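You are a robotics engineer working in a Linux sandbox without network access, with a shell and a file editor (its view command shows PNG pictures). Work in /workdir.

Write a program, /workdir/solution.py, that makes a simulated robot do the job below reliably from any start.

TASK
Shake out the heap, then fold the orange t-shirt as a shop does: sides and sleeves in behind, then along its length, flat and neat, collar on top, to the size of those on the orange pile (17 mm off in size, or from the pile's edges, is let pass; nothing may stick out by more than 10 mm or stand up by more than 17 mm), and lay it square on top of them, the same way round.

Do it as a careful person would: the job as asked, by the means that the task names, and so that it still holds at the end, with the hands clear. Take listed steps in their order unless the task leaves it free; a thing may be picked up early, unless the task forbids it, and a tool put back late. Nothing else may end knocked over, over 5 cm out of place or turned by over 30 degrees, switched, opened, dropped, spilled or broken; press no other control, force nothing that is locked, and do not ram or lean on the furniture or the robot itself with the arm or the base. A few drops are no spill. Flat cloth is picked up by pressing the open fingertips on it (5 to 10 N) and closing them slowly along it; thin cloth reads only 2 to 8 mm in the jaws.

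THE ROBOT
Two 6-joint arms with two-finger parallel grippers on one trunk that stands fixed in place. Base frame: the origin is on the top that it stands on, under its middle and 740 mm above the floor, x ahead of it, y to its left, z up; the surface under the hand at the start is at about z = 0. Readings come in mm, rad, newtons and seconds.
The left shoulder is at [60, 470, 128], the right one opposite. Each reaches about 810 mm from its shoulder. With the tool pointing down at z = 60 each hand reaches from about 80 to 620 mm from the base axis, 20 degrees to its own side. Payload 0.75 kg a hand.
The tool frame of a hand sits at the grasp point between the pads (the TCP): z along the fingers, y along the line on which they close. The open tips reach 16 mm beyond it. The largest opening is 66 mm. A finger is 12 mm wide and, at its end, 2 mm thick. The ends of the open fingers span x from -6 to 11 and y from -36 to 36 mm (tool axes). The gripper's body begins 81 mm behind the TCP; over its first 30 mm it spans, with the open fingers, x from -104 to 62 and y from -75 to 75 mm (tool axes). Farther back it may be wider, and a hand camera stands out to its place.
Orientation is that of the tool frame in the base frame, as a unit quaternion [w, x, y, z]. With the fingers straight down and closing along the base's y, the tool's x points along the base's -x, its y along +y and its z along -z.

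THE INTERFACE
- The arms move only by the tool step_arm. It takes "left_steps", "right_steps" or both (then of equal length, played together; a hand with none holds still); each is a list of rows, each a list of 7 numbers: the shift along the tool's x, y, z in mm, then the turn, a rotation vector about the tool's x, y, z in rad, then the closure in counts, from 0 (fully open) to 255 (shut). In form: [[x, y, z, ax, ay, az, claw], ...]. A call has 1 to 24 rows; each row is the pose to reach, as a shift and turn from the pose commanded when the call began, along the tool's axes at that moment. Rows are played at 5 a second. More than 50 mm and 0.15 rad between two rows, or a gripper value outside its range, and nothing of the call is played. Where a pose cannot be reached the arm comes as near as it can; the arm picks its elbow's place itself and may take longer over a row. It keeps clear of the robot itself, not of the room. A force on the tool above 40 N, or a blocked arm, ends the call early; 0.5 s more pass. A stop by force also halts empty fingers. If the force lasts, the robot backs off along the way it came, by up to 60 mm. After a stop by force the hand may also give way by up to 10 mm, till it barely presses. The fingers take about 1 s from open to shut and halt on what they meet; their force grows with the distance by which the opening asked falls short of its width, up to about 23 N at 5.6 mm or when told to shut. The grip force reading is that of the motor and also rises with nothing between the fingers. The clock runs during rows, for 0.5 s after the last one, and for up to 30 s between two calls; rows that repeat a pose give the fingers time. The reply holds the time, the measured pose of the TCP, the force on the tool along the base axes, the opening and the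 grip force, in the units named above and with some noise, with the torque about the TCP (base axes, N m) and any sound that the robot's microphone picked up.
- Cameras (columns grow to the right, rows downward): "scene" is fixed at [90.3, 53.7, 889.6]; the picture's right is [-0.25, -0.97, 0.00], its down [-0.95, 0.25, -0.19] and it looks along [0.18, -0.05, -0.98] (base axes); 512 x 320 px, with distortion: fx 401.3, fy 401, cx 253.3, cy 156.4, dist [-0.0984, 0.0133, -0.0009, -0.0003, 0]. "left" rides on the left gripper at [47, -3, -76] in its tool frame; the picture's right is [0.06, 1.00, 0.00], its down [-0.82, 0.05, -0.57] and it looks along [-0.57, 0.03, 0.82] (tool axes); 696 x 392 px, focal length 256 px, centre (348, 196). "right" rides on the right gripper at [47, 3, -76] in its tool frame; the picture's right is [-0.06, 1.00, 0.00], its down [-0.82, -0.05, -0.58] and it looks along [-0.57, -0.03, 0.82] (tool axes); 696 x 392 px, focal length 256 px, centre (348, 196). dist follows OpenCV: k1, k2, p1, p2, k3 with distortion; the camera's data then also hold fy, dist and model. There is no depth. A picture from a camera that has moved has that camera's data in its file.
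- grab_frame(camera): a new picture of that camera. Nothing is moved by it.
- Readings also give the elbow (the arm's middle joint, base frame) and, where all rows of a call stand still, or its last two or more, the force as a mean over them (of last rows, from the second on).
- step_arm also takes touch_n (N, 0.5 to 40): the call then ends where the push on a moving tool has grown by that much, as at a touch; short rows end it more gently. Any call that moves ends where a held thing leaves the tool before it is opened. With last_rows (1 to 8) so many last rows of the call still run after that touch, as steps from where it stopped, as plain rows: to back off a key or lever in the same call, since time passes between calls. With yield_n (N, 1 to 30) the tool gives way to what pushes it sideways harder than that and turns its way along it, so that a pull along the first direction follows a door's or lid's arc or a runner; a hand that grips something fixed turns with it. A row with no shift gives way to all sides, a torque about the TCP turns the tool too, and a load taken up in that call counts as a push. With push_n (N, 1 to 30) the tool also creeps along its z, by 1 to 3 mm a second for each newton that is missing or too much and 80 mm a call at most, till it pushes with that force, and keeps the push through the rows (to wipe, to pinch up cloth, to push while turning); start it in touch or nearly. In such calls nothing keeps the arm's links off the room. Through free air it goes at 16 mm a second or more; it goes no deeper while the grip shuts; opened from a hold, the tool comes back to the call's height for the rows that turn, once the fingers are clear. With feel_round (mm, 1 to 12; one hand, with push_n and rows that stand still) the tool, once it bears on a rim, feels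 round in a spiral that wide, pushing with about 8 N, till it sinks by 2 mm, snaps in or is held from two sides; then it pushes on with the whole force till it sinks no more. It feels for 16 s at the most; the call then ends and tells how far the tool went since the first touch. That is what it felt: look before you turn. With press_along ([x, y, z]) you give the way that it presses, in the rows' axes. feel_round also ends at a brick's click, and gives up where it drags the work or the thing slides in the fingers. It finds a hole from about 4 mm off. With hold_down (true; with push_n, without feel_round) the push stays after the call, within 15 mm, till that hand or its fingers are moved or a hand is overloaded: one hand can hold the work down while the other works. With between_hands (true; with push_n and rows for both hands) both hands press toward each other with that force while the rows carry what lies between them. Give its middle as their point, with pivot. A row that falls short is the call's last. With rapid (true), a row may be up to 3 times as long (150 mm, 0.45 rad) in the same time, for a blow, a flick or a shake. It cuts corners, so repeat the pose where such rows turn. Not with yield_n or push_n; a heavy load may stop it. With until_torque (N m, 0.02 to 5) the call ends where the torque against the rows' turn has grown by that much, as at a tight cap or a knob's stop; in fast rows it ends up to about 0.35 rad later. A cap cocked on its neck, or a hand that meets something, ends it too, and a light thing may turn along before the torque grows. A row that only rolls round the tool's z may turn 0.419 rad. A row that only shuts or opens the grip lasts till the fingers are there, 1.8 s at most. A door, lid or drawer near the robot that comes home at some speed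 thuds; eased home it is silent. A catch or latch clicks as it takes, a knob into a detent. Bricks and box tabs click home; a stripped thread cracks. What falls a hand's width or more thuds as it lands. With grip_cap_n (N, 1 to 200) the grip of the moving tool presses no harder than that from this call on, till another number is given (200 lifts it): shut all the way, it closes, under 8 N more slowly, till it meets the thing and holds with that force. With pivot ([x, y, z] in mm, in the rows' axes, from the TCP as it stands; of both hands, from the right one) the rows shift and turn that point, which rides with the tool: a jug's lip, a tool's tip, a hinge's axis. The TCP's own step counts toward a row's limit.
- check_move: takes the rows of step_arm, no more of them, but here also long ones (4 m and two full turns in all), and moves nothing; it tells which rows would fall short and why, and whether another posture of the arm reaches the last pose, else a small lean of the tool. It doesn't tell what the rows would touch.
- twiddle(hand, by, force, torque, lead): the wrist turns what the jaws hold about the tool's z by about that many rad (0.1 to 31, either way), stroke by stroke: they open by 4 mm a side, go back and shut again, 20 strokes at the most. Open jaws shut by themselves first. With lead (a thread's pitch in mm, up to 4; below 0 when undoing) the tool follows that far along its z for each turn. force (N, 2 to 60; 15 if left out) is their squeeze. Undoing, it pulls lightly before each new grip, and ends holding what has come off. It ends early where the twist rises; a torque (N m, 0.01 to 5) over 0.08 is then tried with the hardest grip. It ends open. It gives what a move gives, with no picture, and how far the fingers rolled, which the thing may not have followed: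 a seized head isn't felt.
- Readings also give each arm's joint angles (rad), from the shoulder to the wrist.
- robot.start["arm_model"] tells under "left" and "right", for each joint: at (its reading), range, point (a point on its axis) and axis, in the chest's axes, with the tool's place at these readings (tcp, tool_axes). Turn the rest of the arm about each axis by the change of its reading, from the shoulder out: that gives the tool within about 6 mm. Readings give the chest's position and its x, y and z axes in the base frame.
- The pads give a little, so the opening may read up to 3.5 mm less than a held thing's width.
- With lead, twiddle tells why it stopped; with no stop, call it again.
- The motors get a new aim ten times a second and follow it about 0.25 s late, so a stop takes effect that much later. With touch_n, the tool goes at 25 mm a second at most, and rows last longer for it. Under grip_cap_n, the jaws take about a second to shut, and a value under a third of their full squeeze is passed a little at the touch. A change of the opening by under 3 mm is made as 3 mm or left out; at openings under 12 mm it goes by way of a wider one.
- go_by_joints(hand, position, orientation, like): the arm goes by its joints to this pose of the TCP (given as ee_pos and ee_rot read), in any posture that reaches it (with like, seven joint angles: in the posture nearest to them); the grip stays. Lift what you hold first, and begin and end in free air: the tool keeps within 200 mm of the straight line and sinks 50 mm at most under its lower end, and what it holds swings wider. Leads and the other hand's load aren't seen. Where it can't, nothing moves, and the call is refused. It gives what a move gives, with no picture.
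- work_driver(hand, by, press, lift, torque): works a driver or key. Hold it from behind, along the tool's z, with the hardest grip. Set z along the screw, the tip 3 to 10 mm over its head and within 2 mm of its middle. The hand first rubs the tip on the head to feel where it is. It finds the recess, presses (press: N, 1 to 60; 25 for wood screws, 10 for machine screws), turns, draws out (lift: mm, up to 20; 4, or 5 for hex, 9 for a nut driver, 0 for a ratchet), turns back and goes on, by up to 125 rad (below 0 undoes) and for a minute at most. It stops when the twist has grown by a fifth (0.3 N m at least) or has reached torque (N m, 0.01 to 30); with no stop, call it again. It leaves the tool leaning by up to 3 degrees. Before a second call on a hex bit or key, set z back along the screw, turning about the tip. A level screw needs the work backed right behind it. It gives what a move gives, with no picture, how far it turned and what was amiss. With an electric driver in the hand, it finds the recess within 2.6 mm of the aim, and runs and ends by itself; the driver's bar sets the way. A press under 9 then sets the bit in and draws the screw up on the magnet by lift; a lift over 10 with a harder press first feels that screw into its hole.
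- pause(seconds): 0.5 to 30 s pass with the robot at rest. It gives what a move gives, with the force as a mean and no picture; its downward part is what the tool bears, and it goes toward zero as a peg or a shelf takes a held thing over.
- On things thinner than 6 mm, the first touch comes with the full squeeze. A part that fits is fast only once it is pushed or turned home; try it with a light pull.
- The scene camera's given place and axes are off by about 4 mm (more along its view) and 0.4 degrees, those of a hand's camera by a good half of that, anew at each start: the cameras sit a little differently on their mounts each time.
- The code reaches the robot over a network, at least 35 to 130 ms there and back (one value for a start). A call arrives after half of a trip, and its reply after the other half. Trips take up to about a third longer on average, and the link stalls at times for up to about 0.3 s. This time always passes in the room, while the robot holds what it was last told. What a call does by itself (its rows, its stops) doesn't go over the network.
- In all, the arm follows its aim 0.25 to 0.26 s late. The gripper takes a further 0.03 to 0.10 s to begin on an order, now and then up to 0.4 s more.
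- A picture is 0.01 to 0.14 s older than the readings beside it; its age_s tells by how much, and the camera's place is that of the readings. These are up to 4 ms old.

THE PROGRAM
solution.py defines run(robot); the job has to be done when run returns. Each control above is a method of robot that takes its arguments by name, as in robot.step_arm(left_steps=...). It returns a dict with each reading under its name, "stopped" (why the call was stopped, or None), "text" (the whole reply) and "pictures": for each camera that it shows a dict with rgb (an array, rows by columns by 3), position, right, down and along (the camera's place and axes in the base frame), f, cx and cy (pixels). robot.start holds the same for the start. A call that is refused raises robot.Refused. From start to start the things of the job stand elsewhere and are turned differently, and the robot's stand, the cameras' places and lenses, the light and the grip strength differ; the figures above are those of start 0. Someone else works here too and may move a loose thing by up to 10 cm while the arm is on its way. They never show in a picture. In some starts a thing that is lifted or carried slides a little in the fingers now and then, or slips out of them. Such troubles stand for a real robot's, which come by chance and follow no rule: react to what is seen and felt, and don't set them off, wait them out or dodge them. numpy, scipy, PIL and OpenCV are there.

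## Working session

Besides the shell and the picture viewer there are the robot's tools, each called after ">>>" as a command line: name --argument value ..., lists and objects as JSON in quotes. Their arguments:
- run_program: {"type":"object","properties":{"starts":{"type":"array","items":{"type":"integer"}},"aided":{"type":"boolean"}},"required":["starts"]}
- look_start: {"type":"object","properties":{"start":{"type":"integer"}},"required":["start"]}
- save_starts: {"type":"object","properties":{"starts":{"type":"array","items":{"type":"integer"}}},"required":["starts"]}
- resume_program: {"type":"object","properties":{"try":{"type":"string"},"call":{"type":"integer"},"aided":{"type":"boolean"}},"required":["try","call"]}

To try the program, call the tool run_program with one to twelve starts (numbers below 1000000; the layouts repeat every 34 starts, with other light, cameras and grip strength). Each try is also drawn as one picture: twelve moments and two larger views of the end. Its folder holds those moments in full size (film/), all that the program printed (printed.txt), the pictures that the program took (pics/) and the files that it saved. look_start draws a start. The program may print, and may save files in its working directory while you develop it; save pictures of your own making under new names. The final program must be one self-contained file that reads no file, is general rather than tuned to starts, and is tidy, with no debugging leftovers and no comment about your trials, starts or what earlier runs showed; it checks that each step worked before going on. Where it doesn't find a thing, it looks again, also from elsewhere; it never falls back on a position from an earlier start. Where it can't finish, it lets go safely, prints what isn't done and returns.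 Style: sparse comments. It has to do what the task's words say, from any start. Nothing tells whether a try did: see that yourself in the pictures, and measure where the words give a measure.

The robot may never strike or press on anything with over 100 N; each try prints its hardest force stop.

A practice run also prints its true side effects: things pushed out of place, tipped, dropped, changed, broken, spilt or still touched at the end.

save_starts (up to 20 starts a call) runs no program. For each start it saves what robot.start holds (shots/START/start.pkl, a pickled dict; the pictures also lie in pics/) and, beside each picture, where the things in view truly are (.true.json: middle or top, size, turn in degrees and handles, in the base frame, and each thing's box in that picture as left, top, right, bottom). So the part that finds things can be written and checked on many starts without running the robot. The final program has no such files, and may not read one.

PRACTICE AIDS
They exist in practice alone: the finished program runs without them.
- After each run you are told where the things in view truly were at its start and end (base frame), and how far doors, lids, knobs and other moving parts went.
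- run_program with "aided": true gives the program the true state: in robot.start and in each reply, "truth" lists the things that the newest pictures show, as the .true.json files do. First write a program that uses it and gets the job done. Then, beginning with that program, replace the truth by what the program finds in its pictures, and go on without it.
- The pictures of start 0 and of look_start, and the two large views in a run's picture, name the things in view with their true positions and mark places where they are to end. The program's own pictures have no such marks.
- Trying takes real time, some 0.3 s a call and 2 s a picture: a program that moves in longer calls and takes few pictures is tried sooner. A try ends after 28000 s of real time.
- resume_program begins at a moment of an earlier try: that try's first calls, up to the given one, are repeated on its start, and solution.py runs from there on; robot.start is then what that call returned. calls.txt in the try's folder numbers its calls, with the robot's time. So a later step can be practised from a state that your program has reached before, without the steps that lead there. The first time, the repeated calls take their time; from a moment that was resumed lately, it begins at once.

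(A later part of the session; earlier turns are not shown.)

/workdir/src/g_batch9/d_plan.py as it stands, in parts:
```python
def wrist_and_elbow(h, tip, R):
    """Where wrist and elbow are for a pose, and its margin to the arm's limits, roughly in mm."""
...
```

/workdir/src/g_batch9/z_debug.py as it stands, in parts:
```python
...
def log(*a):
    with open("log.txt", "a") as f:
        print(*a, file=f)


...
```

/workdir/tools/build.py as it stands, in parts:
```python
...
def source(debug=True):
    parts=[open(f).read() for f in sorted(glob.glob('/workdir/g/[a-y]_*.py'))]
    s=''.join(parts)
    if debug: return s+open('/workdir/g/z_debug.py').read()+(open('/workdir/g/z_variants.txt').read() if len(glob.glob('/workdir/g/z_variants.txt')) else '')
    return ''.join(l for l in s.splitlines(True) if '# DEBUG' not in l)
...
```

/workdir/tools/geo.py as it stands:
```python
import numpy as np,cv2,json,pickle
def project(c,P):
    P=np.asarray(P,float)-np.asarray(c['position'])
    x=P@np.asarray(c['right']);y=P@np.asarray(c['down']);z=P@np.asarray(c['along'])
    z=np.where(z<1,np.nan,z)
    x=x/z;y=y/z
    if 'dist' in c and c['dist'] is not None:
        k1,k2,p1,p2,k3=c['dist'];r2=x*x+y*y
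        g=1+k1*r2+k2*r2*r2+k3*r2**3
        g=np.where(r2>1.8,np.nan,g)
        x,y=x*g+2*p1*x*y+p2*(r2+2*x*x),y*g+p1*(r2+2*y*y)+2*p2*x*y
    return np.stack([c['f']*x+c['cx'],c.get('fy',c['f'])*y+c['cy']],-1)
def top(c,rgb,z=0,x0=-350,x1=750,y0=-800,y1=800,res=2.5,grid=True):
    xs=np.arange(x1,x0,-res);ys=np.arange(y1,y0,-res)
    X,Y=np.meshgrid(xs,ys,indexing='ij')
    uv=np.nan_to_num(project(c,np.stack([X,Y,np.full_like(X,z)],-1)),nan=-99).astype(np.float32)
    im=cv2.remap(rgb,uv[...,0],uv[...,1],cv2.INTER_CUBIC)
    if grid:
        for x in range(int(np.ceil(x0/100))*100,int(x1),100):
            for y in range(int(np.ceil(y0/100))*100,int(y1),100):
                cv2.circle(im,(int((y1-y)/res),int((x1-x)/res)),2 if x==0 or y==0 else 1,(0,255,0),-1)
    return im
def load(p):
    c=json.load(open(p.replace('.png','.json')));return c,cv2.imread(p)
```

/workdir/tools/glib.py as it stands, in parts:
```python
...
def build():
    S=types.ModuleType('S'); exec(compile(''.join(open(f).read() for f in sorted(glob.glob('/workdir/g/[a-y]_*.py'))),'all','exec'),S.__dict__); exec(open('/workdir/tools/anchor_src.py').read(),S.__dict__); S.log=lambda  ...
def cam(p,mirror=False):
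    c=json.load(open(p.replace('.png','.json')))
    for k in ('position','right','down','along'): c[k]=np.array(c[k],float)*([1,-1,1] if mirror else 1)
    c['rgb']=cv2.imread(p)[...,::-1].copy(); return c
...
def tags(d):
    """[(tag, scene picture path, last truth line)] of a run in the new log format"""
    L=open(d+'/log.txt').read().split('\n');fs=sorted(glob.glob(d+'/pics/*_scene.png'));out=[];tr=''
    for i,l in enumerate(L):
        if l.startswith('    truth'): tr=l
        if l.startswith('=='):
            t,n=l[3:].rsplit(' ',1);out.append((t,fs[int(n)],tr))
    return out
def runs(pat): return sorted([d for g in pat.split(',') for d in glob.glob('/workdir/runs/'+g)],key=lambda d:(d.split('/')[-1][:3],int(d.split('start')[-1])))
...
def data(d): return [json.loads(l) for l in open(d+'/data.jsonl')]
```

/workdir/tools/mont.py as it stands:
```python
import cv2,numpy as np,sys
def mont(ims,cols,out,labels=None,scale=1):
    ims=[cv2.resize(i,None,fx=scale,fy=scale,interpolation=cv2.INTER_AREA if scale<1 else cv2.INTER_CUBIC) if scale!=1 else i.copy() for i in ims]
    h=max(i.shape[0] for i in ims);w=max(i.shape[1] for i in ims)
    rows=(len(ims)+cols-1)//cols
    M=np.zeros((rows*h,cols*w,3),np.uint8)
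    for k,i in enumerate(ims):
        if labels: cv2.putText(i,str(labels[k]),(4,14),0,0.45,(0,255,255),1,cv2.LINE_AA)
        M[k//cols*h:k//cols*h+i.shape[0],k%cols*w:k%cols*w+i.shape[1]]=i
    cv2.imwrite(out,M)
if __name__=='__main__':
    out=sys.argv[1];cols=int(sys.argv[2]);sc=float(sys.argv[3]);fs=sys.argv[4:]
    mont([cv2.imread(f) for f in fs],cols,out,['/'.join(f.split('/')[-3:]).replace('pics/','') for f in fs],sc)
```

```bash
cd /workdir; for s in 634 640; do echo "#### $s"; awk '/TROUBLE/{f=1} f' runs/033_start$s/log.txt | grep -vE "truth|strain|align" | cut -c1-170 | head -75; done; echo; for d in runs/033_*; do grep "stretch" $d/log.txt | head -3 | awk '{printf "%s/%s ", $2,$3}'; echo; done
```

```text
#### 634
TROUBLE the shirt does not lie spread out
[t=169.9 r=1122] 3r  | l [300,530,250] e[1,-2,13] op 66.1 F[6,0,3] | r [300,-530,250] e[-5,1,3] op 66.1 F[-4,2,-5]
[t=171.1 r=1123] 3r  | l [300,530,340] e[-3,-2,12] op 66.1 F[-4,-2,-7] | r [300,-530,340] e[-6,0,2] op 66.1 F[-6,2,-6]
[t=172.4 r=1125] 3r  | l [300,530,250] e[1,-1,13] op 66.1 F[6,2,4] | r [300,-530,250] e[-1,-1,2] op 66.1 F[6,-3,4]
== heap 9
[t=178.4 r=1132] 24r  | l [57,-115,123] e[1,3,5] op 44.5 F[-1,11,-2] | r [285,-414,123] e[0,-2,7] op 44.5 F[0,0,3]
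[t=180.0 r=1136] 5r  | l [21,-128,24] e[3,-1,9] op 44.5 F[0,-4,3] | r [283,-410,24] e[3,-1,7] op 44.5 F[0,0,3]
    TIGHT left -16 row 4 [[21.0, -128.0, 24.0]]
[t=184.5 r=1191] 17r ['push_n'] | l [20,-130,13] e[3,-2,-2] op 6.4 F[-2,-12,12] | r [286,-413,13] e[4,3,-9] op 5.6 F[1,0,9]
    TIGHT left -18 row 3 [[19.0, -130.0, 13.0]]
[t=185.4 r=1207] 2r  | l [20,-131,70] e[3,4,-26] op 6.2 F[1,2,-3] | r [283,-408,70] e[-3,-2,-3] op 5.0 F[0,-1,-4]
    TIGHT left -15 row 0 [[20.0, -131.0, 36.0]]
GRIP left op 6.2 in 20 side -1
GRIP right op 5.0 in 18 side -3
[t=188.4 r=1250] 11r  | l [195,0,410] e[-4,-7,-1] op 6.2 F[-2,5,-7] | r [311,-374,410] e[-6,-3,4] op 5.0 F[-4,1,-6]
[t=189.8 r=1263] 1r  | l [188,24,410] e[-1,-13,-7] op 5.0 F[4,-15,9] | r [319,-398,410] e[-8,2,7] op 5.0 F[-6,6,-8]
    stretch 442 16
[t=191.4 r=1285] 1r  | l [185,33,410] e[-2,-11,-3] op 5.0 F[-2,4,-7] | r [321,-407,410] e[-6,-2,5] op 0.0 F[-2,0,-1]
    ! stopped in row 1 (right hand): the held thing left the tool; the commanded pose is now the measured one
TROUBLE the shirt slipped out of a hand
[t=193.5 r=1311] 8r  | l [183,22,95] e[1,-3,9] op 5.0 F[0,-1,3]
[t=195.9 r=1332] 3r  | l [183,22,95] e[1,-2,6] op 66.1 F[-1,1,4] | r [315,-409,415] e[0,0,0] op 66.1 F[2,-2,4]
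[t=197.1 r=1339] 3r  | l [183,22,185] e[3,1,-13] op 66.1 F[1,0,-5] | r [315,-409,505] e[3,-1,-6] op 66.1 F[1,1,-3]
[t=201.3 r=1344] 17r  | l [300,530,250] e[7,-2,-6] op 66.1 F[7,0,3] | r [300,-530,250] e[-1,3,5] op 66.1 F[0,1,3]
== heap 10
[t=206.3 r=1356] 19r  | l [177,48,24] e[3,-4,8] op 44.2 F[0,-2,3] | r [200,-120,24] e[3,1,3] op 43.7 F[0,1,4]
[t=210.9 r=1407] 17r ['push_n'] | l [169,55,13] e[9,-6,4] op 3.6 F[5,-2,9] | r [183,-108,13] e[3,2,-6] op 3.1 F[0,-4,7]
[t=211.9 r=1419] 2r  | l [169,54,70] e[2,4,-13] op 3.4 F[0,0,-6] | r [183,-103,70] e[0,-7,-9] op 3.1 F[0,0,-5]
GRIP left op 3.4 in 17 side 5
GRIP right op 3.1 in 16 side 0
[t=214.8 r=1452] 10r  | l [225,-96,410] e[1,4,1] op 3.4 F[-2,12,-9] | r [281,-278,410] e[-1,-2,6] op 3.1 F[-5,-1,-9]
[t=215.7 r=1460] 1r  | l [218,-72,410] e[4,-6,-13] op 3.4 F[3,-12,8] | r [288,-302,410] e[-2,-1,7] op 3.1 F[-6,0,-9]
    stretch 240 6
[t=216.5 r=1468] 1r  | l [212,-48,410] e[3,-5,-11] op 3.4 F[3,-10,7] | r [295,-326,410] e[-1,-1,7] op 3.1 F[-7,1,-8]
    stretch 290 5
[t=217.3 r=1476] 1r  | l [205,-24,410] e[3,-5,-11] op 3.4 F[3,-11,7] | r [302,-350,410] e[-3,1,7] op 2.8 F[-7,2,-9]
    stretch 340 7
[t=218.8 r=1491] 1r  | l [198,0,410] e[2,-3,-10] op 3.4 F[-1,4,-5] | r [309,-374,410] e[1,-3,9] op 0.6 F[2,-1,4]
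    ! stopped in row 1 (right hand): the held thing left the tool; the commanded pose is now the measured one
TROUBLE the shirt slipped out of a hand
[t=220.9 r=1511] 7r  | l [200,-3,95] e[1,-4,9] op 3.4 F[0,-1,3]
[t=222.9 r=1529] 3r  | l [200,-3,95] e[0,-4,7] op 65.8 F[1,0,3] | r [310,-377,419] e[5,0,-3] op 66.1 F[7,-1,8]
[t=224.3 r=1541] 4r  | l [200,-3,185] e[3,0,-14] op 65.8 F[0,-1,-4] | r [310,-377,509] e[4,-1,-7] op 66.1 F[1,-1,-4]
[t=229.0 r=1551] 18r  | l [300,530,250] e[3,-3,-12] op 65.8 F[0,0,-5] | r [300,-530,250] e[0,5,4] op 66.1 F[0,0,4]
    hidden [145. -65.]
[t=233.9 r=1557] 20r  | r [113,-55,362] e[-1,1,-3] op 66.1 F[-4,-10,-8]
== heap 11
[t=240.0 r=1565] 24r  | l [305,139,190] e[2,2,3] op 44.2 F[-2,4,-1] | r [228,-46,197] e[-1,5,-17] op 44.2 F[4,13,4]
[t=242.4 r=1567] 13r  | l [112,-18,24] e[137,62,121] op 44.2 F[2,-1,1] | r [283,-52,24] e[-21,-3,104] op 44.2 F[4,-4,-1]
    TIGHT gap -9 row 7 [[159.0, 8.0, 130.0], [272.0, -51.0, 130.0]]
    ! stops so far: 1, the hardest at 40 N
    ! stopped in row 9 (left hand): the force on the tool passed its limit at 40 N (the readings are from after the stop) (hand on the other arm); the commanded pose is n
[t=243.8 r=1569] 7r  | l [112,-18,24] e[122,49,123] op 44.2 F[2,-6,4] | r [283,-52,24] e[-19,-6,100] op 44.2 F[3,1,0]
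    TIGHT gap -6 row 2 [[147.0, -2.0, 119.0], [278.0, -53.0, 115.0]]
    ! stops so far: 2, the hardest at 43 N
    ! stopped in row 4 (left hand): the force on the tool passed its limit at 43 N (the readings are from after the stop) (hand on the other arm); the commanded pose is n
TROUBLE an arm did not get where it should
[t=245.7 r=1571] 3r  | l [234,31,147] e[1,1,-1] op 66.1 F[2,-7,3] | r [264,-58,124] e[0,0,-1] op 66.1 F[3,2,-1]
    TIGHT gap -8 row 0 [[234.0, 31.0, 147.0], [264.0, -58.0, 124.0]]
    ! stops so far: 2, the hardest at 43 N
[t=246.9 r=1572] 3r  | l [234,31,237] e[1,3,-7] op 66.1 F[0,2,-4] | r [264,-58,214] e[-1,2,-11] op 66.1 F[0,2,-4]
    TIGHT gap 1 row 0 [[234.0, 31.0, 177.0], [264.0, -58.0, 154.0]]
    ! stops so far: 2, the hardest at 43 N
[t=251.9 r=1577] 21r  | l [300,530,250] e[11,2,-6] op 66.1 F[5,1,3] | r [300,-530,250] e[-14,-1,-4] op 66.1 F[7,-1,3]
    ! stops so far: 2, the hardest at 43 N
#### 640
TROUBLE the shirt slipped out of a hand
[t=324.3 r=2689] 7r  | l [239,135,95] e[1,-2,10] op 2.6 F[0,0,2]
[t=326.1 r=2704] 3r  | l [239,135,95] e[0,-3,7] op 65.9 F[0,1,3] | r [374,-307,366] e[0,0,-1] op 65.9 F[-1,0,-1]
[t=327.5 r=2716] 3r  | l [239,135,185] e[-1,3,-10] op 65.9 F[0,0,-6] | r [374,-307,456] e[-3,0,1] op 65.9 F[-8,0,-10]
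[t=330.8 r=2724] 12r  | l [300,530,250] e[0,-3,-10] op 65.9 F[1,0,-5] | r [300,-530,250] e[3,2,1] op 65.9 F[5,-1,5]
    hidden [168. 109.]
[t=335.7 r=2731] 20r  | l [136,99,362] e[1,1,2] op 65.9 F[-2,4,-2]
    hidden [174. 146.]
[t=337.4 r=2733] 4r  | l [142,137,362] e[3,-5,-5] op 65.9 F[5,-8,6]
== heap 28
[t=343.4 r=2743] 24r  | l [224,211,24] e[1,-4,7] op 44.0 F[0,-1,4] | r [266,-44,24] e[3,2,3] op 44.0 F[0,2,2]
[t=352.5 r=2835] 17r ['push_n'] | l [213,209,13] e[0,-9,-12] op 4.1 F[-1,0,11] | r [272,-55,13] e[6,8,-12] op 4.4 F[0,-3,9]
[t=353.5 r=2846] 2r  | l [215,202,70] e[-2,2,-5] op 3.7 F[0,0,-6] | r [272,-49,70] e[-1,-3,-18] op 4.1 F[0,-1,-5]
GRIP left op 3.7 in 19 side -1
GRIP right op 4.1 in 20 side -3
[t=356.3 r=2873] 10r  | l [263,43,410] e[-3,7,4] op 3.7 F[-3,7,-9] | r [344,-218,410] e[-3,2,0] op 4.1 F[-7,-3,-8]
[t=357.1 r=2879] 1r  | l [256,67,410] e[1,-3,-4] op 3.3 F[4,-8,10] | r [351,-242,410] e[1,4,0] op 4.1 F[3,3,4]
    stretch 323 7
[t=357.9 r=2885] 1r  | l [248,91,410] e[1,-3,-3] op 3.3 F[4,-8,9] | r [359,-265,410] e[1,3,-1] op 4.1 F[3,2,3]
    stretch 373 6
[t=358.8 r=2893] 1r  | l [241,115,410] e[-2,-1,-3] op 3.3 F[3,-7,7] | r [366,-289,410] e[-1,1,1] op 4.1 F[-8,-1,-10]
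    stretch 423 2
[t=359.6 r=2898] 1r  | l [235,133,410] e[0,0,-3] op 3.3 F[4,-8,8] | r [371,-307,410] e[-2,2,2] op 4.1 F[-9,1,-10]
    stretch 460 3
[t=361.3 r=2912] 5r ['rapid'] | l [235,133,410] e[-4,6,6] op 3.3 F[-2,5,-9] | r [371,-307,410] e[1,-1,8] op 4.1 F[-9,0,-11]
[t=364.8 r=2940] 14r  | l [376,141,90] e[-2,2,12] op 3.3 F[1,-1,2] | r [512,-299,90] e[4,0,7] op 4.1 F[2,0,3]
[t=366.1 r=2952] 1r  | l [375,144,93] e[-1,1,7] op 65.9 F[1,-2,2] | r [513,-302,93] e[2,2,3] op 65.5 F[-8,-1,0]
[t=367.3 r=2954] 3r  | l [375,144,183] e[0,3,-11] op 65.9 F[0,0,-4] | r [513,-302,183] e[3,2,-16] op 65.5 F[0,0,-4]
[t=370.6 r=2957] 12r  | l [300,530,250] e[2,2,1] op 65.9 F[7,2,3] | r [300,-530,250] e[6,0,-1] op 65.5 F[6,-1,2]
== dropped 29

274/6 324/4 374/0 
274/3 324/4 374/2 
276/5 326/6 376/5 
259/10 309/11 359/11 
271/9 321/7 371/5 
262/10 312/10 362/9 
272/5 322/3 372/2 
283/4 333/5 383/2 
281/0 331/-1 381/-3 
284/5 334/5 384/3 
292/2 342/1 392/1 
277/6 327/6 377/2 
```

```bash
cd /workdir; grep -hE "^(line|apart)" runs/029_*/log.txt runs/03*/log.txt | awk '/^line/{l=$NF} /^apart/{printf "%d-%d=%d  ", l,$2,l-$2}'; echo; for s in 637 639 616 623 640; do grep -E "^(size|drag|moved)" runs/033_start$s/log.txt; done
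```

```text
413-388=25  412-389=23  413-395=18  411-389=22  410-391=19  412-387=25  408-369=39  411-373=38  404-391=13  408-383=25  408-385=23  418-395=23  410-384=26  415-390=25  414-390=24  414-393=21  414-385=29  404-385=19  410-383=27  411-383=28  412-388=24  400-359=41  401-366=35  411-375=36  405-384=21  402-376=26  417-396=21  407-376=31  408-382=26  402-383=19  414-392=22  413-394=19  411-398=13  411-391=20  406-381=25  407-385=22  410-375=35  408-388=20  407-387=20  394-355=39  388-347=41  414-389=25  405-367=38  396-362=34  409-384=25  403-387=16  408-397=11  406-396=10  409-406=3  409-399=10  411-401=10  408-385=23  
size 438 180 stray 3 1 [ 266. -317.] 0.33
drag 170 cost 64
moved [215. -19.] -0.037
size 226 183 stray 5 0 [133.  40.] -2.9
size 427 170 stray 9 7 [ 286. -305.] 0.34
drag 170 cost 49
size 437 180 stray 5 2 [ 241. -300.] 0.16
drag 150 cost 57
moved [163. -11.] -0.049
size 220 186 stray 2 2 [198.  46.] 3.14
size 425 181 stray 5 3 [ 383. -375.] 0.26
drag 210 cost 49
moved [222. -12.] -0.026
size 224 187 stray 4 9 [293.  10.] -3.1
size 428 176 stray 13 5 [ 293. -320.] 0.26
drag 250 cost 51
moved [277.  -2.] -0.041
size 214 188 stray 3 6 [188. 118.] -3.05
```

```bash
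cd /workdir; for d in runs/029_start549 runs/031_start583 runs/033_start627 runs/033_start623 runs/031_start586 runs/033_start628 runs/033_start625 runs/033_start640 runs/033_start642; do echo $d; awk '/^line/{f=1} f&&/^(line|GRIP|apart|    align|    strain)/{printf "%s | ", $0} /^apart/{if(f)print ""; f=0}' $d/log.txt | sed 's/\[\[.*\]\]//; s/    //g' | cut -c1-230; done
cat > /tmp/sl.py <<'E'
import sys,json,numpy as np,types
sys.path.insert(0,'/workdir/tools'); import build,glib
S=types.ModuleType('S');exec(compile(build.source(),'all','exec'),S.__dict__)
for d in glib.runs('031_*')+glib.runs('033_*'):
    m=[]
    for l in open(d+'/data.jsonl'):
        r=json.loads(l)
        for h,(t,R,g) in r['cmd'].items(): m.append((round(float(S.wrist_and_elbow(h,np.array(t),np.array(R))[2])),h[0],round(r['time'])))
    st=[int(l.split()[-1]) for l in open(d+'/log.txt') if l.startswith('    strain')]
    print(d[-3:],sorted(m)[:3],sorted(st)[-3:])
E
python3 /tmp/sl.py
```

```text
runs/029_start549
line  length 408 | strain 5 | align right [ 1. -2.] rim 0.3 | align left [ -2. -13.] rim None | GRIP right op 3.4 in 19 side -1 | GRIP left op 3.1 in 21 side 0 | apart 369 | 
line  length 411 | strain 0 | align right [ 3. -3.] rim -0.0 | align left [ -1. -15.] rim 0.1 | GRIP right op 4.4 in 18 side -2 | GRIP left op 3.4 in 17 side -3 | apart 373 | 
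runs/031_start583
line  length 400 | strain 0 | align right [-10.  -1.] rim -1.4 | align left [-10. -16.] rim -0.0 | GRIP right op 3.2 in 20 side -2 | GRIP left op 3.8 in 17 side -1 | apart 359 | 
line  length 401 | strain 0 | align right [-11.  -3.] rim -0.8 | align left [-13. -13.] rim -1.7 | GRIP right op 3.6 in 19 side -3 | GRIP left op 3.8 in 16 side -3 | apart 366 | 
runs/033_start627
line  length 394 | strain 2 | align right [-4. 22.] rim None | align left [-12.  10.] rim -0.8 | GRIP right op 4.2 in 18 side -1 | GRIP left op 4.7 in 17 side 0 | apart 355 | 
line  length 388 | strain 0 | align right [-5. 25.] rim None | align left [-10.   9.] rim -1.0 | GRIP right op 3.6 in 17 side -2 | GRIP left op 2.9 in 15 side 1 | apart 347 | 
runs/033_start623
line  length 410 | strain 2 | align right [-0.  3.] rim None | align left [ 0. -4.] rim -1.6 | GRIP right op 3.9 in 19 side -1 | GRIP left op 3.9 in 20 side 0 | apart 375 | 
runs/031_start586
line  length 411 | strain 0 | align right [3. 4.] rim 0.5 | align left [ 5. -3.] rim -1.0 | GRIP right op 4.1 in 19 side -1 | GRIP left op 3.5 in 20 side -2 | apart 375 | 
runs/033_start628
line  length 414 | strain 0 | align right [ 4. -7.] rim -0.2 | align left [-9. -4.] rim -0.8 | GRIP right op 3.4 in 19 side -1 | GRIP left op 3.4 in 16 side -1 | apart 389 | 
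runs/033_start625
line  length 408 | strain 0 | align right [ -4. -19.] rim None | align left [  0. -13.] rim -0.2 | GRIP right op 3.5 in 19 side 0 | GRIP left op 3.2 in 19 side -2 | apart 388 | 
line  length 407 | strain 0 | align right [ -4. -18.] rim 0.0 | align left [  0. -12.] rim -1.6 | GRIP right op 4.0 in 18 side 0 | GRIP left op 3.0 in 17 side -3 | apart 387 | 
runs/033_start640
line  length 406 | strain 0 | align right [  4. -10.] rim 0.0 | align left [7. 9.] rim 0.9 | GRIP right op 3.7 in 19 side -1 | GRIP left op 4.1 in 18 side -1 | apart 396 | 
line  length 409 | strain 0 | align right [  2. -11.] rim -0.5 | align left [ 6. 11.] rim 0.2 | GRIP right op 3.7 in 18 side -3 | GRIP left op 4.1 in 18 side -1 | apart 406 | 
runs/033_start642
line  length 409 | strain 0 | align right [ 8. -9.] rim -2.2 | align left [5. 7.] rim -0.4 | GRIP right op 5.2 in 20 side -1 | GRIP left op 4.6 in 18 side -1 | apart 399 | 
line  length 411 | strain 0 | align right [  8. -10.] rim 0.4 | align left [6. 8.] rim -1.3 | GRIP right op 4.9 in 18 side -2 | GRIP left op 3.2 in 17 side -1 | apart 401 | 
578 [(-12, 'r', 152), (10, 'l', 182), (10, 'r', 34)] [1, 5, 5]
579 [(10, 'r', 41), (10, 'r', 43), (16, 'r', 222)] [5, 6, 6]
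581 [(11, 'r', 31), (11, 'r', 33), (17, 'r', 30)] [4, 5, 5]
583 [(4, 'r', 226), (9, 'r', 225), (11, 'l', 156)] [6, 6, 7]
586 [(-26, 'r', 157), (-24, 'r', 156), (-23, 'r', 155)] [2, 6, 10]
588 [(11, 'r', 38), (11, 'r', 39), (16, 'r', 37)] [5, 5, 5]
590 [(10, 'r', 32), (10, 'r', 34), (12, 'l', 182)] [4, 6, 6]
595 [(11, 'r', 36), (11, 'r', 37), (18, 'l', 27)] [4, 6, 6]
597 [(17, 'l', 24), (18, 'r', 254), (18, 'r', 256)] [4, 4, 5]
599 [(10, 'r', 38), (10, 'r', 40), (12, 'r', 227)] [5, 5, 5]
602 [(11, 'r', 173), (11, 'r', 179), (16, 'r', 178)] [6, 7, 38]
609 [(18, 'r', 32), (18, 'r', 34), (19, 'l', 192)] [5, 6, 6]
616 [(6, 'r', 204), (8, 'r', 203), (14, 'r', 142)] [8, 8, 12]
623 [(8, 'l', 152), (13, 'r', 32), (13, 'r', 34)] [6, 6, 8]
625 [(10, 'r', 31), (10, 'r', 32), (11, 'r', 217)] [6, 6, 6]
627 [(-11, 'l', 154), (-9, 'l', 152), (-8, 'l', 153)] [467, 473, 809]
628 [(10, 'r', 33), (10, 'r', 34), (11, 'r', 273)] [6, 6, 6]
634 [(-32, 'r', 157), (-32, 'r', 158), (-31, 'r', 123)] [14, 24, 87]
637 [(18, 'r', 90), (18, 'r', 174), (19, 'r', 111)] [11, 15, 21]
638 [(10, 'r', 31), (10, 'r', 33), (15, 'r', 30)] [2, 4, 4]
639 [(19, 'r', 129), (20, 'r', 64), (20, 'r', 67)] [2, 8, 10]
640 [(10, 'r', 360), (10, 'r', 361), (11, 'l', 29)] [5, 5, 7]
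642 [(-37, 'r', 256), (-34, 'r', 255), (-30, 'r', 257)] [5, 6, 6]
645 [(9, 'r', 192), (11, 'r', 145), (11, 'r', 191)] [2, 4, 4]
```

```bash
cd /workdir; for d in runs/029_* runs/031_* runs/033_*; do echo "${d: -3} $(grep -E '^(size|drag|moved)' $d/log.txt | head -4 | tr '\n' ' ' | sed 's/stray//g; s/cost [0-9]*//')"; done; grep -B6 -A3 "meet the robot" runs/033_start637/log.txt | grep -v truth | cut -c1-260 | head -30; cat tools/plans.py | head -30
```

```text
544 size 439 187  2 4 [ 306. -321.] 0.31 moved [266.  25.] 0.019 size 242 202  8 13 [214. 111.] -2.89 
545 size 431 185  1 1 [ 252. -326.] 0.04 moved [288.  11.] 0.019 size 231 190  9 3 [252. 142.] 3.09 
546 size 434 186  1 3 [ 301. -306.] 0.21 moved [248.  29.] 0.023 size 234 193  0 1 [250. 119.] -3.0 
547 size 428 181  4 6 [ 445. -358.] 0.52 moved [291. -26.] -0.007 size 229 193  1 2 [232.  26.] -2.9 
548 size 439 175  6 4 [ 293. -342.] 0.18 moved [278. -13.] -0.034 size 242 181  2 4 [204. 105.] -2.98 
549 size 427 178  2 4 [ 308. -360.] 0.16 moved [263.   3.] -0.026 size 234 185  5 1 [270.  66.] 3.12 
553 size 433 173  5 2 [ 419. -315.] 0.38 moved [249.  22.] 0.004 size 231 207  12 24 [286.  94.] -2.8 
554 size 437 178  2 3 [ 393. -288.] 0.47 moved [238.  -4.] -0.038 size 221 182  2 2 [231.  80.] -2.9 
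556 size 434 178  1 1 [ 293. -360.] 0.2 moved [236.   8.] -0.023 size 220 197  11 5 [228.  52.] -2.97 
557 size 438 186  7 2 [ 323. -307.] 0.26 moved [191.  17.] -0.019 size 220 191  1 4 [251.  67.] -2.95 
564 size 431 179  1 2 [ 247. -319.] 0.09 moved [294.   1.] 0.004 size 216 196  5 11 [185. 147.] -2.95 
568 size 433 179  9 6 [ 220. -297.] 0.22 moved [231.  17.] -0.007 size 231 198  5 5 [143. 106.] -2.96 
578 size 429 180  3 2 [ 367. -312.] 0.39 drag 230  moved [250. -12.] -0.019 size 209 182  3 4 [219.  73.] -2.95 
579 size 432 182  2 2 [ 292. -363.] 0.16 drag 170  moved [201. -17.] -0.045 size 224 185  0 4 [245. -32.] 3.12 
581 size 435 186  4 16 [ 444. -348.] 0.53 drag 250  moved [266. -16.] -0.068 size 217 191  2 2 [225.  23.] -2.74 
583 size 423 179  5 2 [ 361. -375.] 0.2 drag 230  moved [244. -20.] -0.068 size 201 185  0 0 [295. -23.] -3.13 
586 size 437 181  4 5 [ 256. -303.] 0.22 drag 170  moved [201.   8.] 0.015 size 223 189  7 3 [181.  68.] -2.97 
588 size 432 181  2 1 [ 394. -289.] 0.48 drag 230  moved [247. -20.] -0.045 size 214 182  4 2 [192.  88.] -2.8 
590 size 423 168  2 1 [ 298. -342.] 0.2 drag 150  moved [169.  16.] 0.03 size 213 172  0 0 [271. -35.] -3.09 
595 size 429 183  4 7 [ 405. -300.] 0.38 drag 170  moved [205. -11.] -0.023 size 218 195  1 1 [275.  38.] -2.9 
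597 size 433 181  1 2 [ 285. -311.] 0.11 drag 150  moved [164.  20.] 0.049 size 210 185  2 2 [274.  12.] -3.08 
599 size 428 172  3 4 [ 305. -348.] 0.26 drag 270  moved [304. -18.] -0.086 size 202 185  1 1 [212.  68.] -3.14 
602 size 430 184  6 4 [ 196. -278.] 0.21 drag 110  moved [139.  -1.] -0.019 size 207 191  3 2 [158. -10.] -3.07 
609 size 425 193  3 4 [ 401. -335.] 0.47 drag 210  moved [229. -12.] -0.049 size 222 202  3 3 [234.  24.] -2.85 
616 size 437 180  5 2 [ 241. -300.] 0.16 drag 150  moved [163. -11.] -0.049 size 220 186  2 2 [198.  46.] 3.14 
623 size 425 181  5 3 [ 383. -375.] 0.26 drag 210  moved [222. -12.] -0.026 size 224 187  4 9 [293.  10.] -3.1 
625 size 430 181  2 2 [ 259. -297.] 0.11 drag 150  moved [165.  19.] 0.037 size 213 192  0 1 [253.  47.] -3.12 
627 
628 size 436 177  2 11 [ 259. -308.] 0.08 drag 150  moved [194. -21.] -0.008 size 225 183  2 1 [216.  56.] 3.08 
634 
637 size 438 180  3 1 [ 266. -317.] 0.33 drag 170  moved [215. -19.] -0.037 size 226 183  5 0 [133.  40.] -2.9 
638 size 428 168  1 9 [ 381. -317.] 0.46 drag 190  moved [213.   8.] 0.023 size 219 171  8 3 [221.  22.] -2.71 
639 size 427 170  9 7 [ 286. -305.] 0.34 drag 170  
640 size 428 176  13 5 [ 293. -320.] 0.26 drag 250  moved [277.  -2.] -0.041 size 214 188  3 6 [188. 118.] -3.05 
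642 size 422 169  3 2 [ 292. -338.] 0.24 drag 130  moved [150. -20.] -0.011 size 227 177  4 1 [208. -38.] -3.01 
645 size 439 178  1 2 [ 256. -312.] 0.05 drag 150  moved [190.   8.] 0.034 size 210 187  1 0 [265.  42.] 3.08 
last stop 50.0 0.5
tow run 200 lead 60 axle 160.0 via [120  60] cost 79 strain 0 askew 0.0 radius 31
    strain 21
[t=194.8 r=1366] 24r  | l [253,84,139] e[5,8,7] op 56.0 F[0,1,4] | r [71,1,142] e[0,3,-10] op 55.2 F[0,9,-1]
[t=196.2 r=1368] 5r  | l [204,41,32] e[7,6,29] op 56.0 F[1,-1,3] | r [76,2,32] e[1,3,48] op 55.2 F[-1,0,3]
    ! left hand out of reach, approached as far as the arm can: row 4 (row 4: the arm would meet the robot's body; short by 19.0 mm and 0.0 rad)
[t=197.0 r=1370] 2r  | l [204,41,32] e[7,5,17] op 56.0 F[1,-2,4] | r [76,2,32] e[1,3,47] op 55.2 F[0,1,6]
    ! left hand out of reach, approached as far as the arm can: row 1 (row 1: the arm would meet the robot's body; short by 23.0 mm and 0.0 rad)
[t=197.8 r=1371] 2r  | l [204,41,32] e[7,4,12] op 56.0 F[2,-2,4] | r [76,2,32] e[1,3,47] op 55.2 F[0,1,5]
    ! left hand out of reach, approached as far as the arm can: row 1 (row 1: the arm would meet the robot's body; short by 23.0 mm and 0.0 rad)
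TROUBLE an arm did not get where it should
[t=199.5 r=1373] 3r  | l [204,41,37] e[6,4,6] op 65.6 F[-2,3,1] | r [77,5,80] e[5,1,0] op 64.4 F[3,1,8]
# planning only: plans.py "VAR overrides" [layouts]
import sys,pickle,os; sys.path.insert(0,'/workdir/tools')
import numpy as np,cv2,types,build,glib,fake3
from mont import mont
def one(a):
    n,var=a;os.makedirs(f'/tmp/fk/{n}',exist_ok=True);os.chdir(f'/tmp/fk/{n}');open('log.txt','w').close()
    S=types.ModuleType('S');exec(compile(build.source(),'all','exec'),S.__dict__);S.VAR.update(var)
    f=fake3.Fake(n,S);f.cloth=[];j=S.Job(f);S.JOB[:]=j,0;p=f.pile
    if p.origin[1]<0: j.mirror();p=S.Frame(p.origin*(1,-1),-p.yaw)
    j.room.pile,j.room.limit,j.room.wall=p.moved(0,-4),f.limit,f.wall;j.scene=S.Picture(j.picture('scene'));j.far=1 if j.place(226).v[1]>0 else -1
    c=f'/tmp/fk/{n}/plan.pkl'
    if os.path.exists(c) and not var.get('replan'): j.spread_at,j.folded_at=(S.Frame(*x) for x in pickle.load(open(c,'rb')))
    else: j.plan();pickle.dump([(F.origin,F.yaw) for F in (j.spread_at,j.folded_at)],open(c,'wb'))
    F=j.folded_at;drags=np.arange(110,271,20);drag=drags[j.third_costs(S.Frame(F.origin[None],S.vec(F.yaw)),drags).argmin()]
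    G=F.moved(drag+183,0,np.pi);home=j.place(228);stop=j.last_stop(home);j.plan_tow(G,stop)
    fake3.plot(S,f,n)
    return f"{n} {p.origin.round()} drag {drag} "+' '.join(l.strip() for l in open('log.txt') if l.startswith(('last','tow')))
if __name__=='__main__':
    from multiprocessing import Pool
    var=eval('dict('+sys.argv[1]+')');ns=[int(a) for a in sys.argv[2:]] or list(range(34))
    with Pool(2) as p:
        for r in p.imap(one,[(n,var) for n in ns]): print(r)
    mont([cv2.imread(f'/tmp/fk/{n}/plan.png') for n in ns],6,'/workdir/view/a.png',['']*len(ns))
```

```bash
cd /workdir; python3 tools/score.py '033_*' 2>&1 | cut -c1-260; python3 tools/fin.py '033_*' | cut -c1-260; cat tools/score.py | head -40
```

```text
033_start616 corners [[-98,-80],[79,-103],[-79,106],[98,99]] neck [-2,105] hem [[43,95],[-50,92]] cuffs [[40,11],[-49,41]] mid [-1,0] z 63 top 84
033_start623 corners [[56,225],[104,303],[402,130],[476,320]] neck [110,264] hem [[446,263],[404,136]] cuffs [[110,262],[321,320]] mid [261,256] z 17 top 59
033_start625 corners [[-86,-106],[94,-101],[-88,95],[101,99]] neck [8,102] hem [[22,88],[-40,65]] cuffs [[51,40],[-20,9]] mid [3,-9] z 61 top 82
033_start627 corners [[586,-29],[182,40],[195,159],[596,197]] neck [188,83] hem [[598,3],[585,188]] cuffs [[263,49],[304,-39]] mid [382,80] z 9 top 33
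033_start628 corners [[72,252],[88,321],[399,378],[403,252]] neck [150,304] hem [[376,340],[319,247]] cuffs [[242,248],[249,324]] mid [228,300] z 22 top 73
033_start634 corners [[189,-15],[104,114],[203,185],[278,49]] neck [165,45] hem [[168,114],[131,50]] cuffs [[223,91],[235,61]] mid [192,80] z 33 top 99
033_start637 corners [[176,388],[269,291],[423,580],[537,552]] neck [466,563] hem [[239,325],[267,365]] cuffs [[253,512],[403,514]] mid [358,477] z 19 top 66
033_start638 corners [[-95,-111],[87,-116],[-73,88],[87,92]] neck [-2,94] hem [[18,70],[-48,52]] cuffs [[26,-4],[-56,23]] mid [-2,-16] z 62 top 85
033_start639 corners [[120,338],[127,371],[546,494],[571,461]] neck [152,359] hem [[546,494],[467,419]] cuffs [[273,323],[218,384]] mid [329,403] z 17 top 48
033_start640 corners [[714,-93],[244,22],[247,1],[620,126]] neck [352,91] hem [[699,-81],[514,-105]] cuffs [[244,22],[608,122]] mid [469,-10] z 13 top 50
033_start642 corners [[-73,-114],[97,-95],[-102,81],[56,112]] neck [-19,109] hem [[29,62],[-30,47]] cuffs [[55,55],[-9,-4]] mid [8,-10] z 63 top 90
033_start645 corners [[4,353],[11,393],[338,392],[352,492]] neck [83,383] hem [[323,455],[186,319]] cuffs [[212,372],[143,364]] mid [164,395] z 23 top 81
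616 m l,c,r,f [ 3.  4.  8. -9.] over [  9. -10.  -1.   4.] C [[98,-80],[-79,-103],[79,106],[-98,99]] neck [  2. 105.] mid [ 1. -0.] top 84.0 pile moved [ 11. -25.] 6
623 m l,c,r,f [13. -3. 14.  6.] over [14. -7. 11.  9.] C [[104,-100],[-79,-114],[66,95],[-102,84]] neck [-17. 106.] mid [  4. -13.] top 88.0 pile moved [ 0. -4.] 0
625   l,c,r,f [ 9.  1.  9. -2.] over [10. -3. 10.  6.] C [[94,-101],[-86,-106],[101,99],[-88,95]] neck [  8. 102.] mid [ 3. -9.] top 82.0 pile moved [-0. -4.] 1
628 m l,c,r,f [12.  3. -3. -5.] over [15.  2. -2.  4.] C [[83,-106],[-90,-101],[95,96],[-71,103]] neck [ 16. 106.] mid [ 6. -9.] top 86.0 pile moved [-1. -5.] -1
638 m l,c,r,f [  3. -10.   5.   7.] over [  3. -12.   0.   8.] C [[95,-111],[-87,-116],[73,88],[-87,92]] neck [ 2. 94.] mid [  2. -16.] top 85.0 pile moved [ 0. -4.] 2
640   l,c,r,f [20. -9. 13. -7.] over [ 15. -12.  18.  -4.] C [[108,-94],[-85,-94],[58,79],[-100,57]] neck [-15.  87.] mid [  5. -28.] top 106.0 pile moved [-1. -0.] 0
642   l,c,r,f [5. 5. 6. 3.] over [-2. -4. 10.  9.] C [[97,-95],[-73,-114],[56,112],[-102,81]] neck [-19. 109.] mid [  8. -10.] top 90.0 pile moved [-1. -3.] 0
645 m l,c,r,f [ 9. -0. -1. -8.] over [15. -3. -5. -3.] C [[94,-93],[-83,-99],[94,100],[-85,100]] neck [  9. 108.] mid [ 7. -1.] top 81.0 pile moved [ 1. -5.] 1
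import sys; sys.path.insert(0,'/workdir/tools')
import glib,numpy as np
def state(d,t=1e9):
    sh=pl=None
    for r in glib.data(d):
        if r['time']>t: break
        for x in r.get('truth') or []:
            if x['name']=='orange t-shirt': sh=x
            if x['name'].startswith('folded') and x['centre'][2]>30: pl=x
    return sh,pl
def line(sh,pl):
    a=np.radians(pl['yaw']+90);v=np.array([np.cos(a),np.sin(a)]);u=np.array([-v[1],v[0]])
    f=lambda p:[round((np.array(p[:2])-pl['centre'][:2])@u),round((np.array(p[:2])-pl['centre'][:2])@v)]
    C=sorted((f(p) for p in sh['corners']),key=lambda p:(p[1]>0,p[0]))
    return f"corners {C} neck {f(sh['neck'])} hem {[f(p) for p in sh['own_corners'][:2]]} cuffs {[f(p) for p in sh['own_corners'][2:]]} mid {f(sh['centre'])} z {sh['centre'][2]:.0f} top {sh['top_z']:.0f}".replace(', ',',')
if __name__=='__main__':
    for d in glib.runs(sys.argv[1]): print(d.split('/')[-1],line(*state(d)))
```

View /workdir/view/a.png

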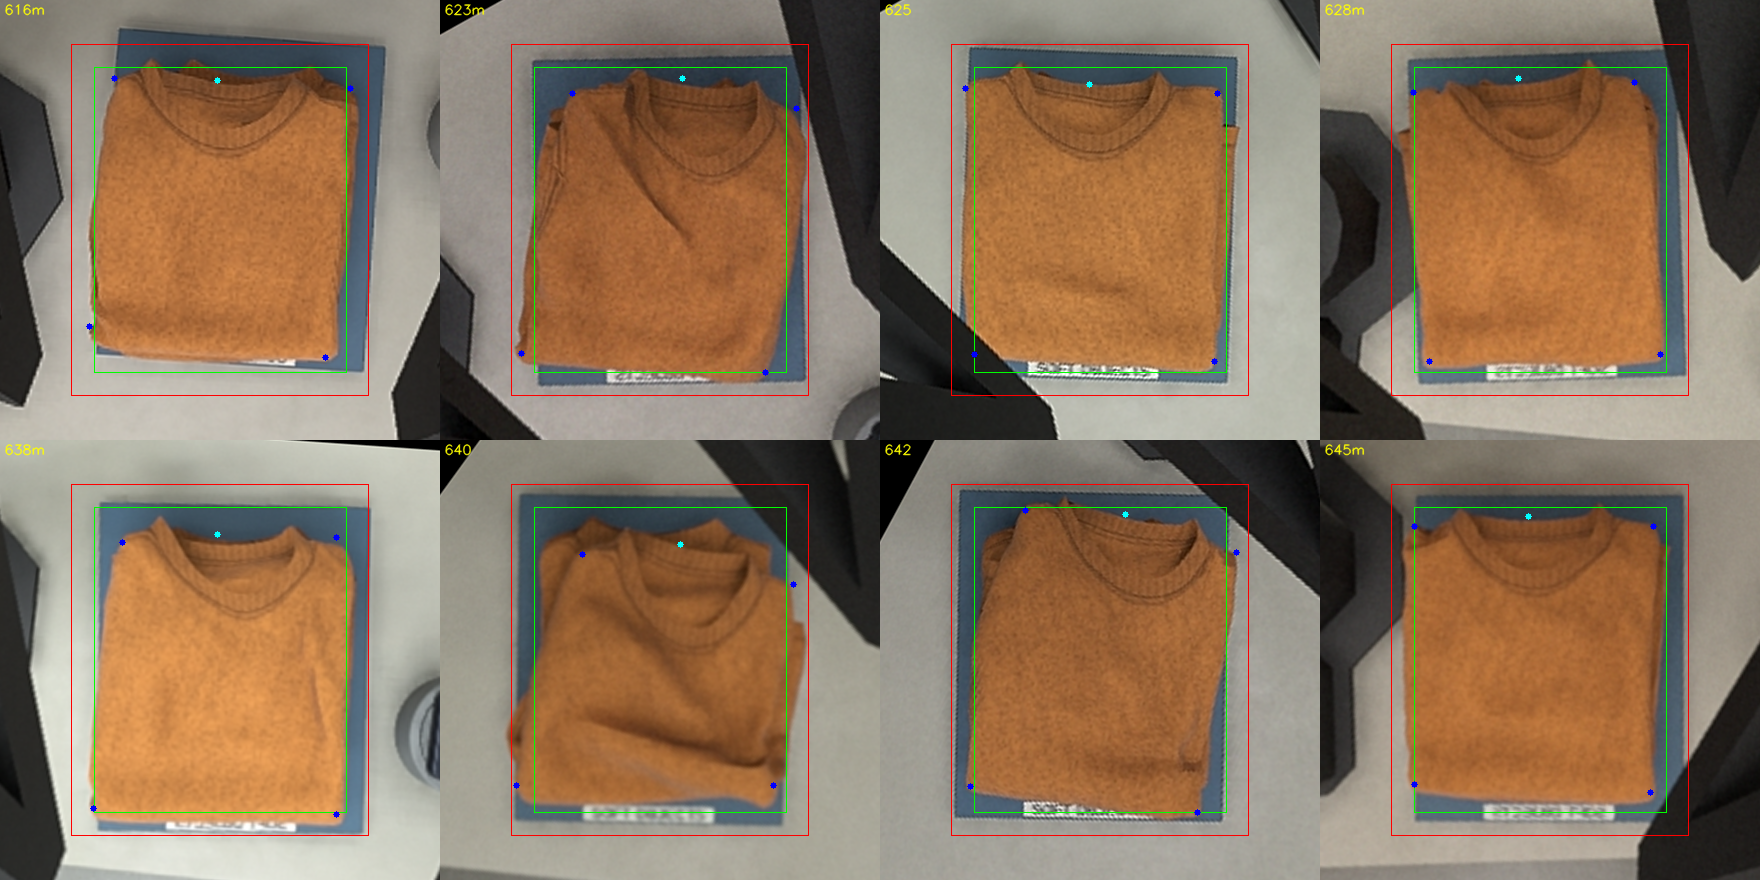

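```bash
cd /workdir; awk '/^== strip/{f=1} f' runs/033_start639/log.txt | grep -v truth | cut -c1-200 | head -42; grep -h -A14 "^drag" runs/033_start6{16,28,37,45}/log.txt | grep -E "GRIP|TIGHT|push"| cut -c1-170
```

```text
== strip 9
size 427 170 stray 9 7 [ 286. -305.] 0.34
drag 170 cost 49
    strain 10
[t=142.7 r=803] 23r  | l [212,109,27] e[3,2,6] op 55.5 F[2,0,3] | r [91,42,27] e[2,-4,8] op 56.4 F[0,1,3]
    align left [ 8. 13.] rim -2.3
    align right [-16.  15.] rim -0.5
[t=147.2 r=845] 17r ['push_n'] | l [227,118,14] e[-4,-1,-6] op 0.0 F[6,4,12] | r [74,65,13] e[2,-6,-17] op 3.6 F[-1,-10,4]
[t=148.0 r=855] 1r  | l [213,111,30] e[5,8,-7] op 0.0 F[0,0,-4] | r [75,62,30] e[0,-9,-16] op 3.6 F[0,-1,-3]
GRIP left op 0.0 in 18 side 5
GRIP right op 3.6 in 20 side 0
    strain 0
[t=149.9 r=874] 5r  | l [213,108,33] e[9,4,7] op 62.3 F[2,-2,2]
    TIGHT gap -15 row 3 [[213.0, 108.0, 53.0], [75.0, 62.0, 30.0]]
    align left [ 8. 13.] rim None
[t=154.0 r=916] 17r ['push_n','press_along'] | l [206,103,13] e[10,1,5] op 0.0 F[1,3,10]
    TIGHT gap -20 row 14 [[206.0, 103.0, 13.0], [75.0, 62.0, 30.0]]
[t=154.8 r=924] 1r  | l [206,103,30] e[5,9,-9] op 0.0 F[-1,1,-5]
    TIGHT gap -20 row 0 [[206.0, 103.0, 30.0], [75.0, 62.0, 30.0]]
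GRIP left op 0.0 in 24 side 2
    strain 0
[t=156.3 r=941] 4r  | l [206,103,24] e[7,6,5] op 64.0 F[-2,3,2]
    TIGHT gap -27 row 0 [[206.0, 103.0, 35.0], [75.0, 62.0, 30.0]]
    align left [ 8. 13.] rim -10.6
[t=160.7 r=984] 17r ['push_n','press_along'] | l [196,106,13] e[11,2,8] op 0.0 F[6,-2,9]
    TIGHT gap -32 row 8 [[196.0, 106.0, 13.0], [75.0, 62.0, 30.0]]
[t=161.5 r=991] 1r  | l [196,106,30] e[7,9,-6] op 0.0 F[2,3,-3]
    TIGHT gap -30 row 0 [[196.0, 106.0, 30.0], [75.0, 62.0, 30.0]]
GRIP left op 0.0 in 28 side 3
TROUBLE the fingers did not get the cloth
[t=162.4 r=1000] 1r  | r [75,62,30] e[-3,-10,-14] op 3.6 F[-2,0,-4]
    TIGHT gap -30 row 0 [[196.0, 106.0, 30.0], [75.0, 62.0, 30.0]]
[t=164.8 r=1017] 3r  | l [196,106,30] e[6,9,-4] op 65.9 F[2,2,-2] | r [75,62,30] e[-2,-8,-14] op 65.5 F[-1,7,-3]
    TIGHT gap -30 row 0 [[196.0, 106.0, 30.0], [75.0, 62.0, 30.0]]
    strain 8
[t=166.3 r=1022] 3r  | l [196,106,120] e[4,7,-7] op 65.9 F[-2,1,-4] | r [75,62,120] e[-1,-6,-15] op 65.5 F[0,7,-2]
    TIGHT gap -17 row 0 [[196.0, 106.0, 60.0], [75.0, 62.0, 60.0]]
[t=171.6 r=1027] 22r  | l [300,530,250] e[7,7,-9] op 65.9 F[1,0,-4] | r [300,-530,250] e[3,-3,2] op 65.5 F[5,-1,3]
== heap 10
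    strain 2
[t=176.2 r=1032] 17r  | l [189,127,24] e[9,3,10] op 43.9 F[1,-1,4] | r [179,-286,24] e[2,-2,12] op 44.5 F[0,0,3]
    align left [-2. 18.] rim 0.0
[t=147.0 r=964] 17r ['push_n'] | l [269,122,13] e[-6,-6,-10] op 1.2 F[2,4,12] | r [110,85,13] e[6,0,-10] op 8.4 F[-2,-1,10]
GRIP left op 1.2 in 18 side 1
GRIP right op 2.2 in 18 side 0
[t=148.4 r=884] 17r ['push_n'] | l [285,97,13] e[-1,-5,-2] op 6.8 F[3,-5,8] | r [157,98,13] e[5,1,-8] op 8.0 F[0,-9,7]
GRIP left op 3.4 in 22 side 1
GRIP right op 6.1 in 18 side 5
[t=153.7 r=976] 17r ['push_n'] | l [217,95,14] e[-8,-1,-11] op 0.0 F[3,8,13] | r [75,44,13] e[0,0,-6] op 7.2 F[-1,-8,6]
GRIP left op 0.0 in 18 side 2
GRIP right op 3.6 in 20 side -1
    TIGHT gap -28 row 4 [[202.0, 89.0, 33.0], [75.0, 41.0, 30.0]]
[t=143.3 r=913] 17r ['push_n'] | l [310,94,13] e[-7,3,-7] op 7.0 F[0,-1,9] | r [157,104,13] e[11,-4,-6] op 8.2 F[0,-2,9]
GRIP left op 3.1 in 20 side -1
GRIP right op 3.4 in 18 side 5
```

```bash
cd /workdir; cat > /tmp/v.py <<'E'
import sys,glob,os; sys.path.insert(0,'/workdir/tools')
import glib,cv2,numpy as np
from mont import mont
from geo import top
ims=[];lab=[]
for n in (639,637,616,628):
    d=f'runs/033_start{n}'; T=glib.tags(d); f=[x for x in T if x[0]=='strip'][0][1]
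    P=sorted(glob.glob(d+'/pics/*.png')); i=[os.path.basename(p) for p in P].index(os.path.basename(f))
    c=glib.cam(f,True); ims.append(cv2.resize(top(c,c['rgb'][...,::-1].copy(),7,0,400,-150,250,1.0),(392,392)));lab.append(str(n))
    L=[p for p in P[i+1:i+9] if 'right' in p][:3]
    for p in L: ims.append(cv2.imread(p)[:,100:600]);lab.append(os.path.basename(p))
ims=[cv2.resize(i,(500,392)) for i in ims]
mont(ims,4,'/workdir/view/a.png',lab)
E
python3 /tmp/v.py
```

```text
(no output)
```

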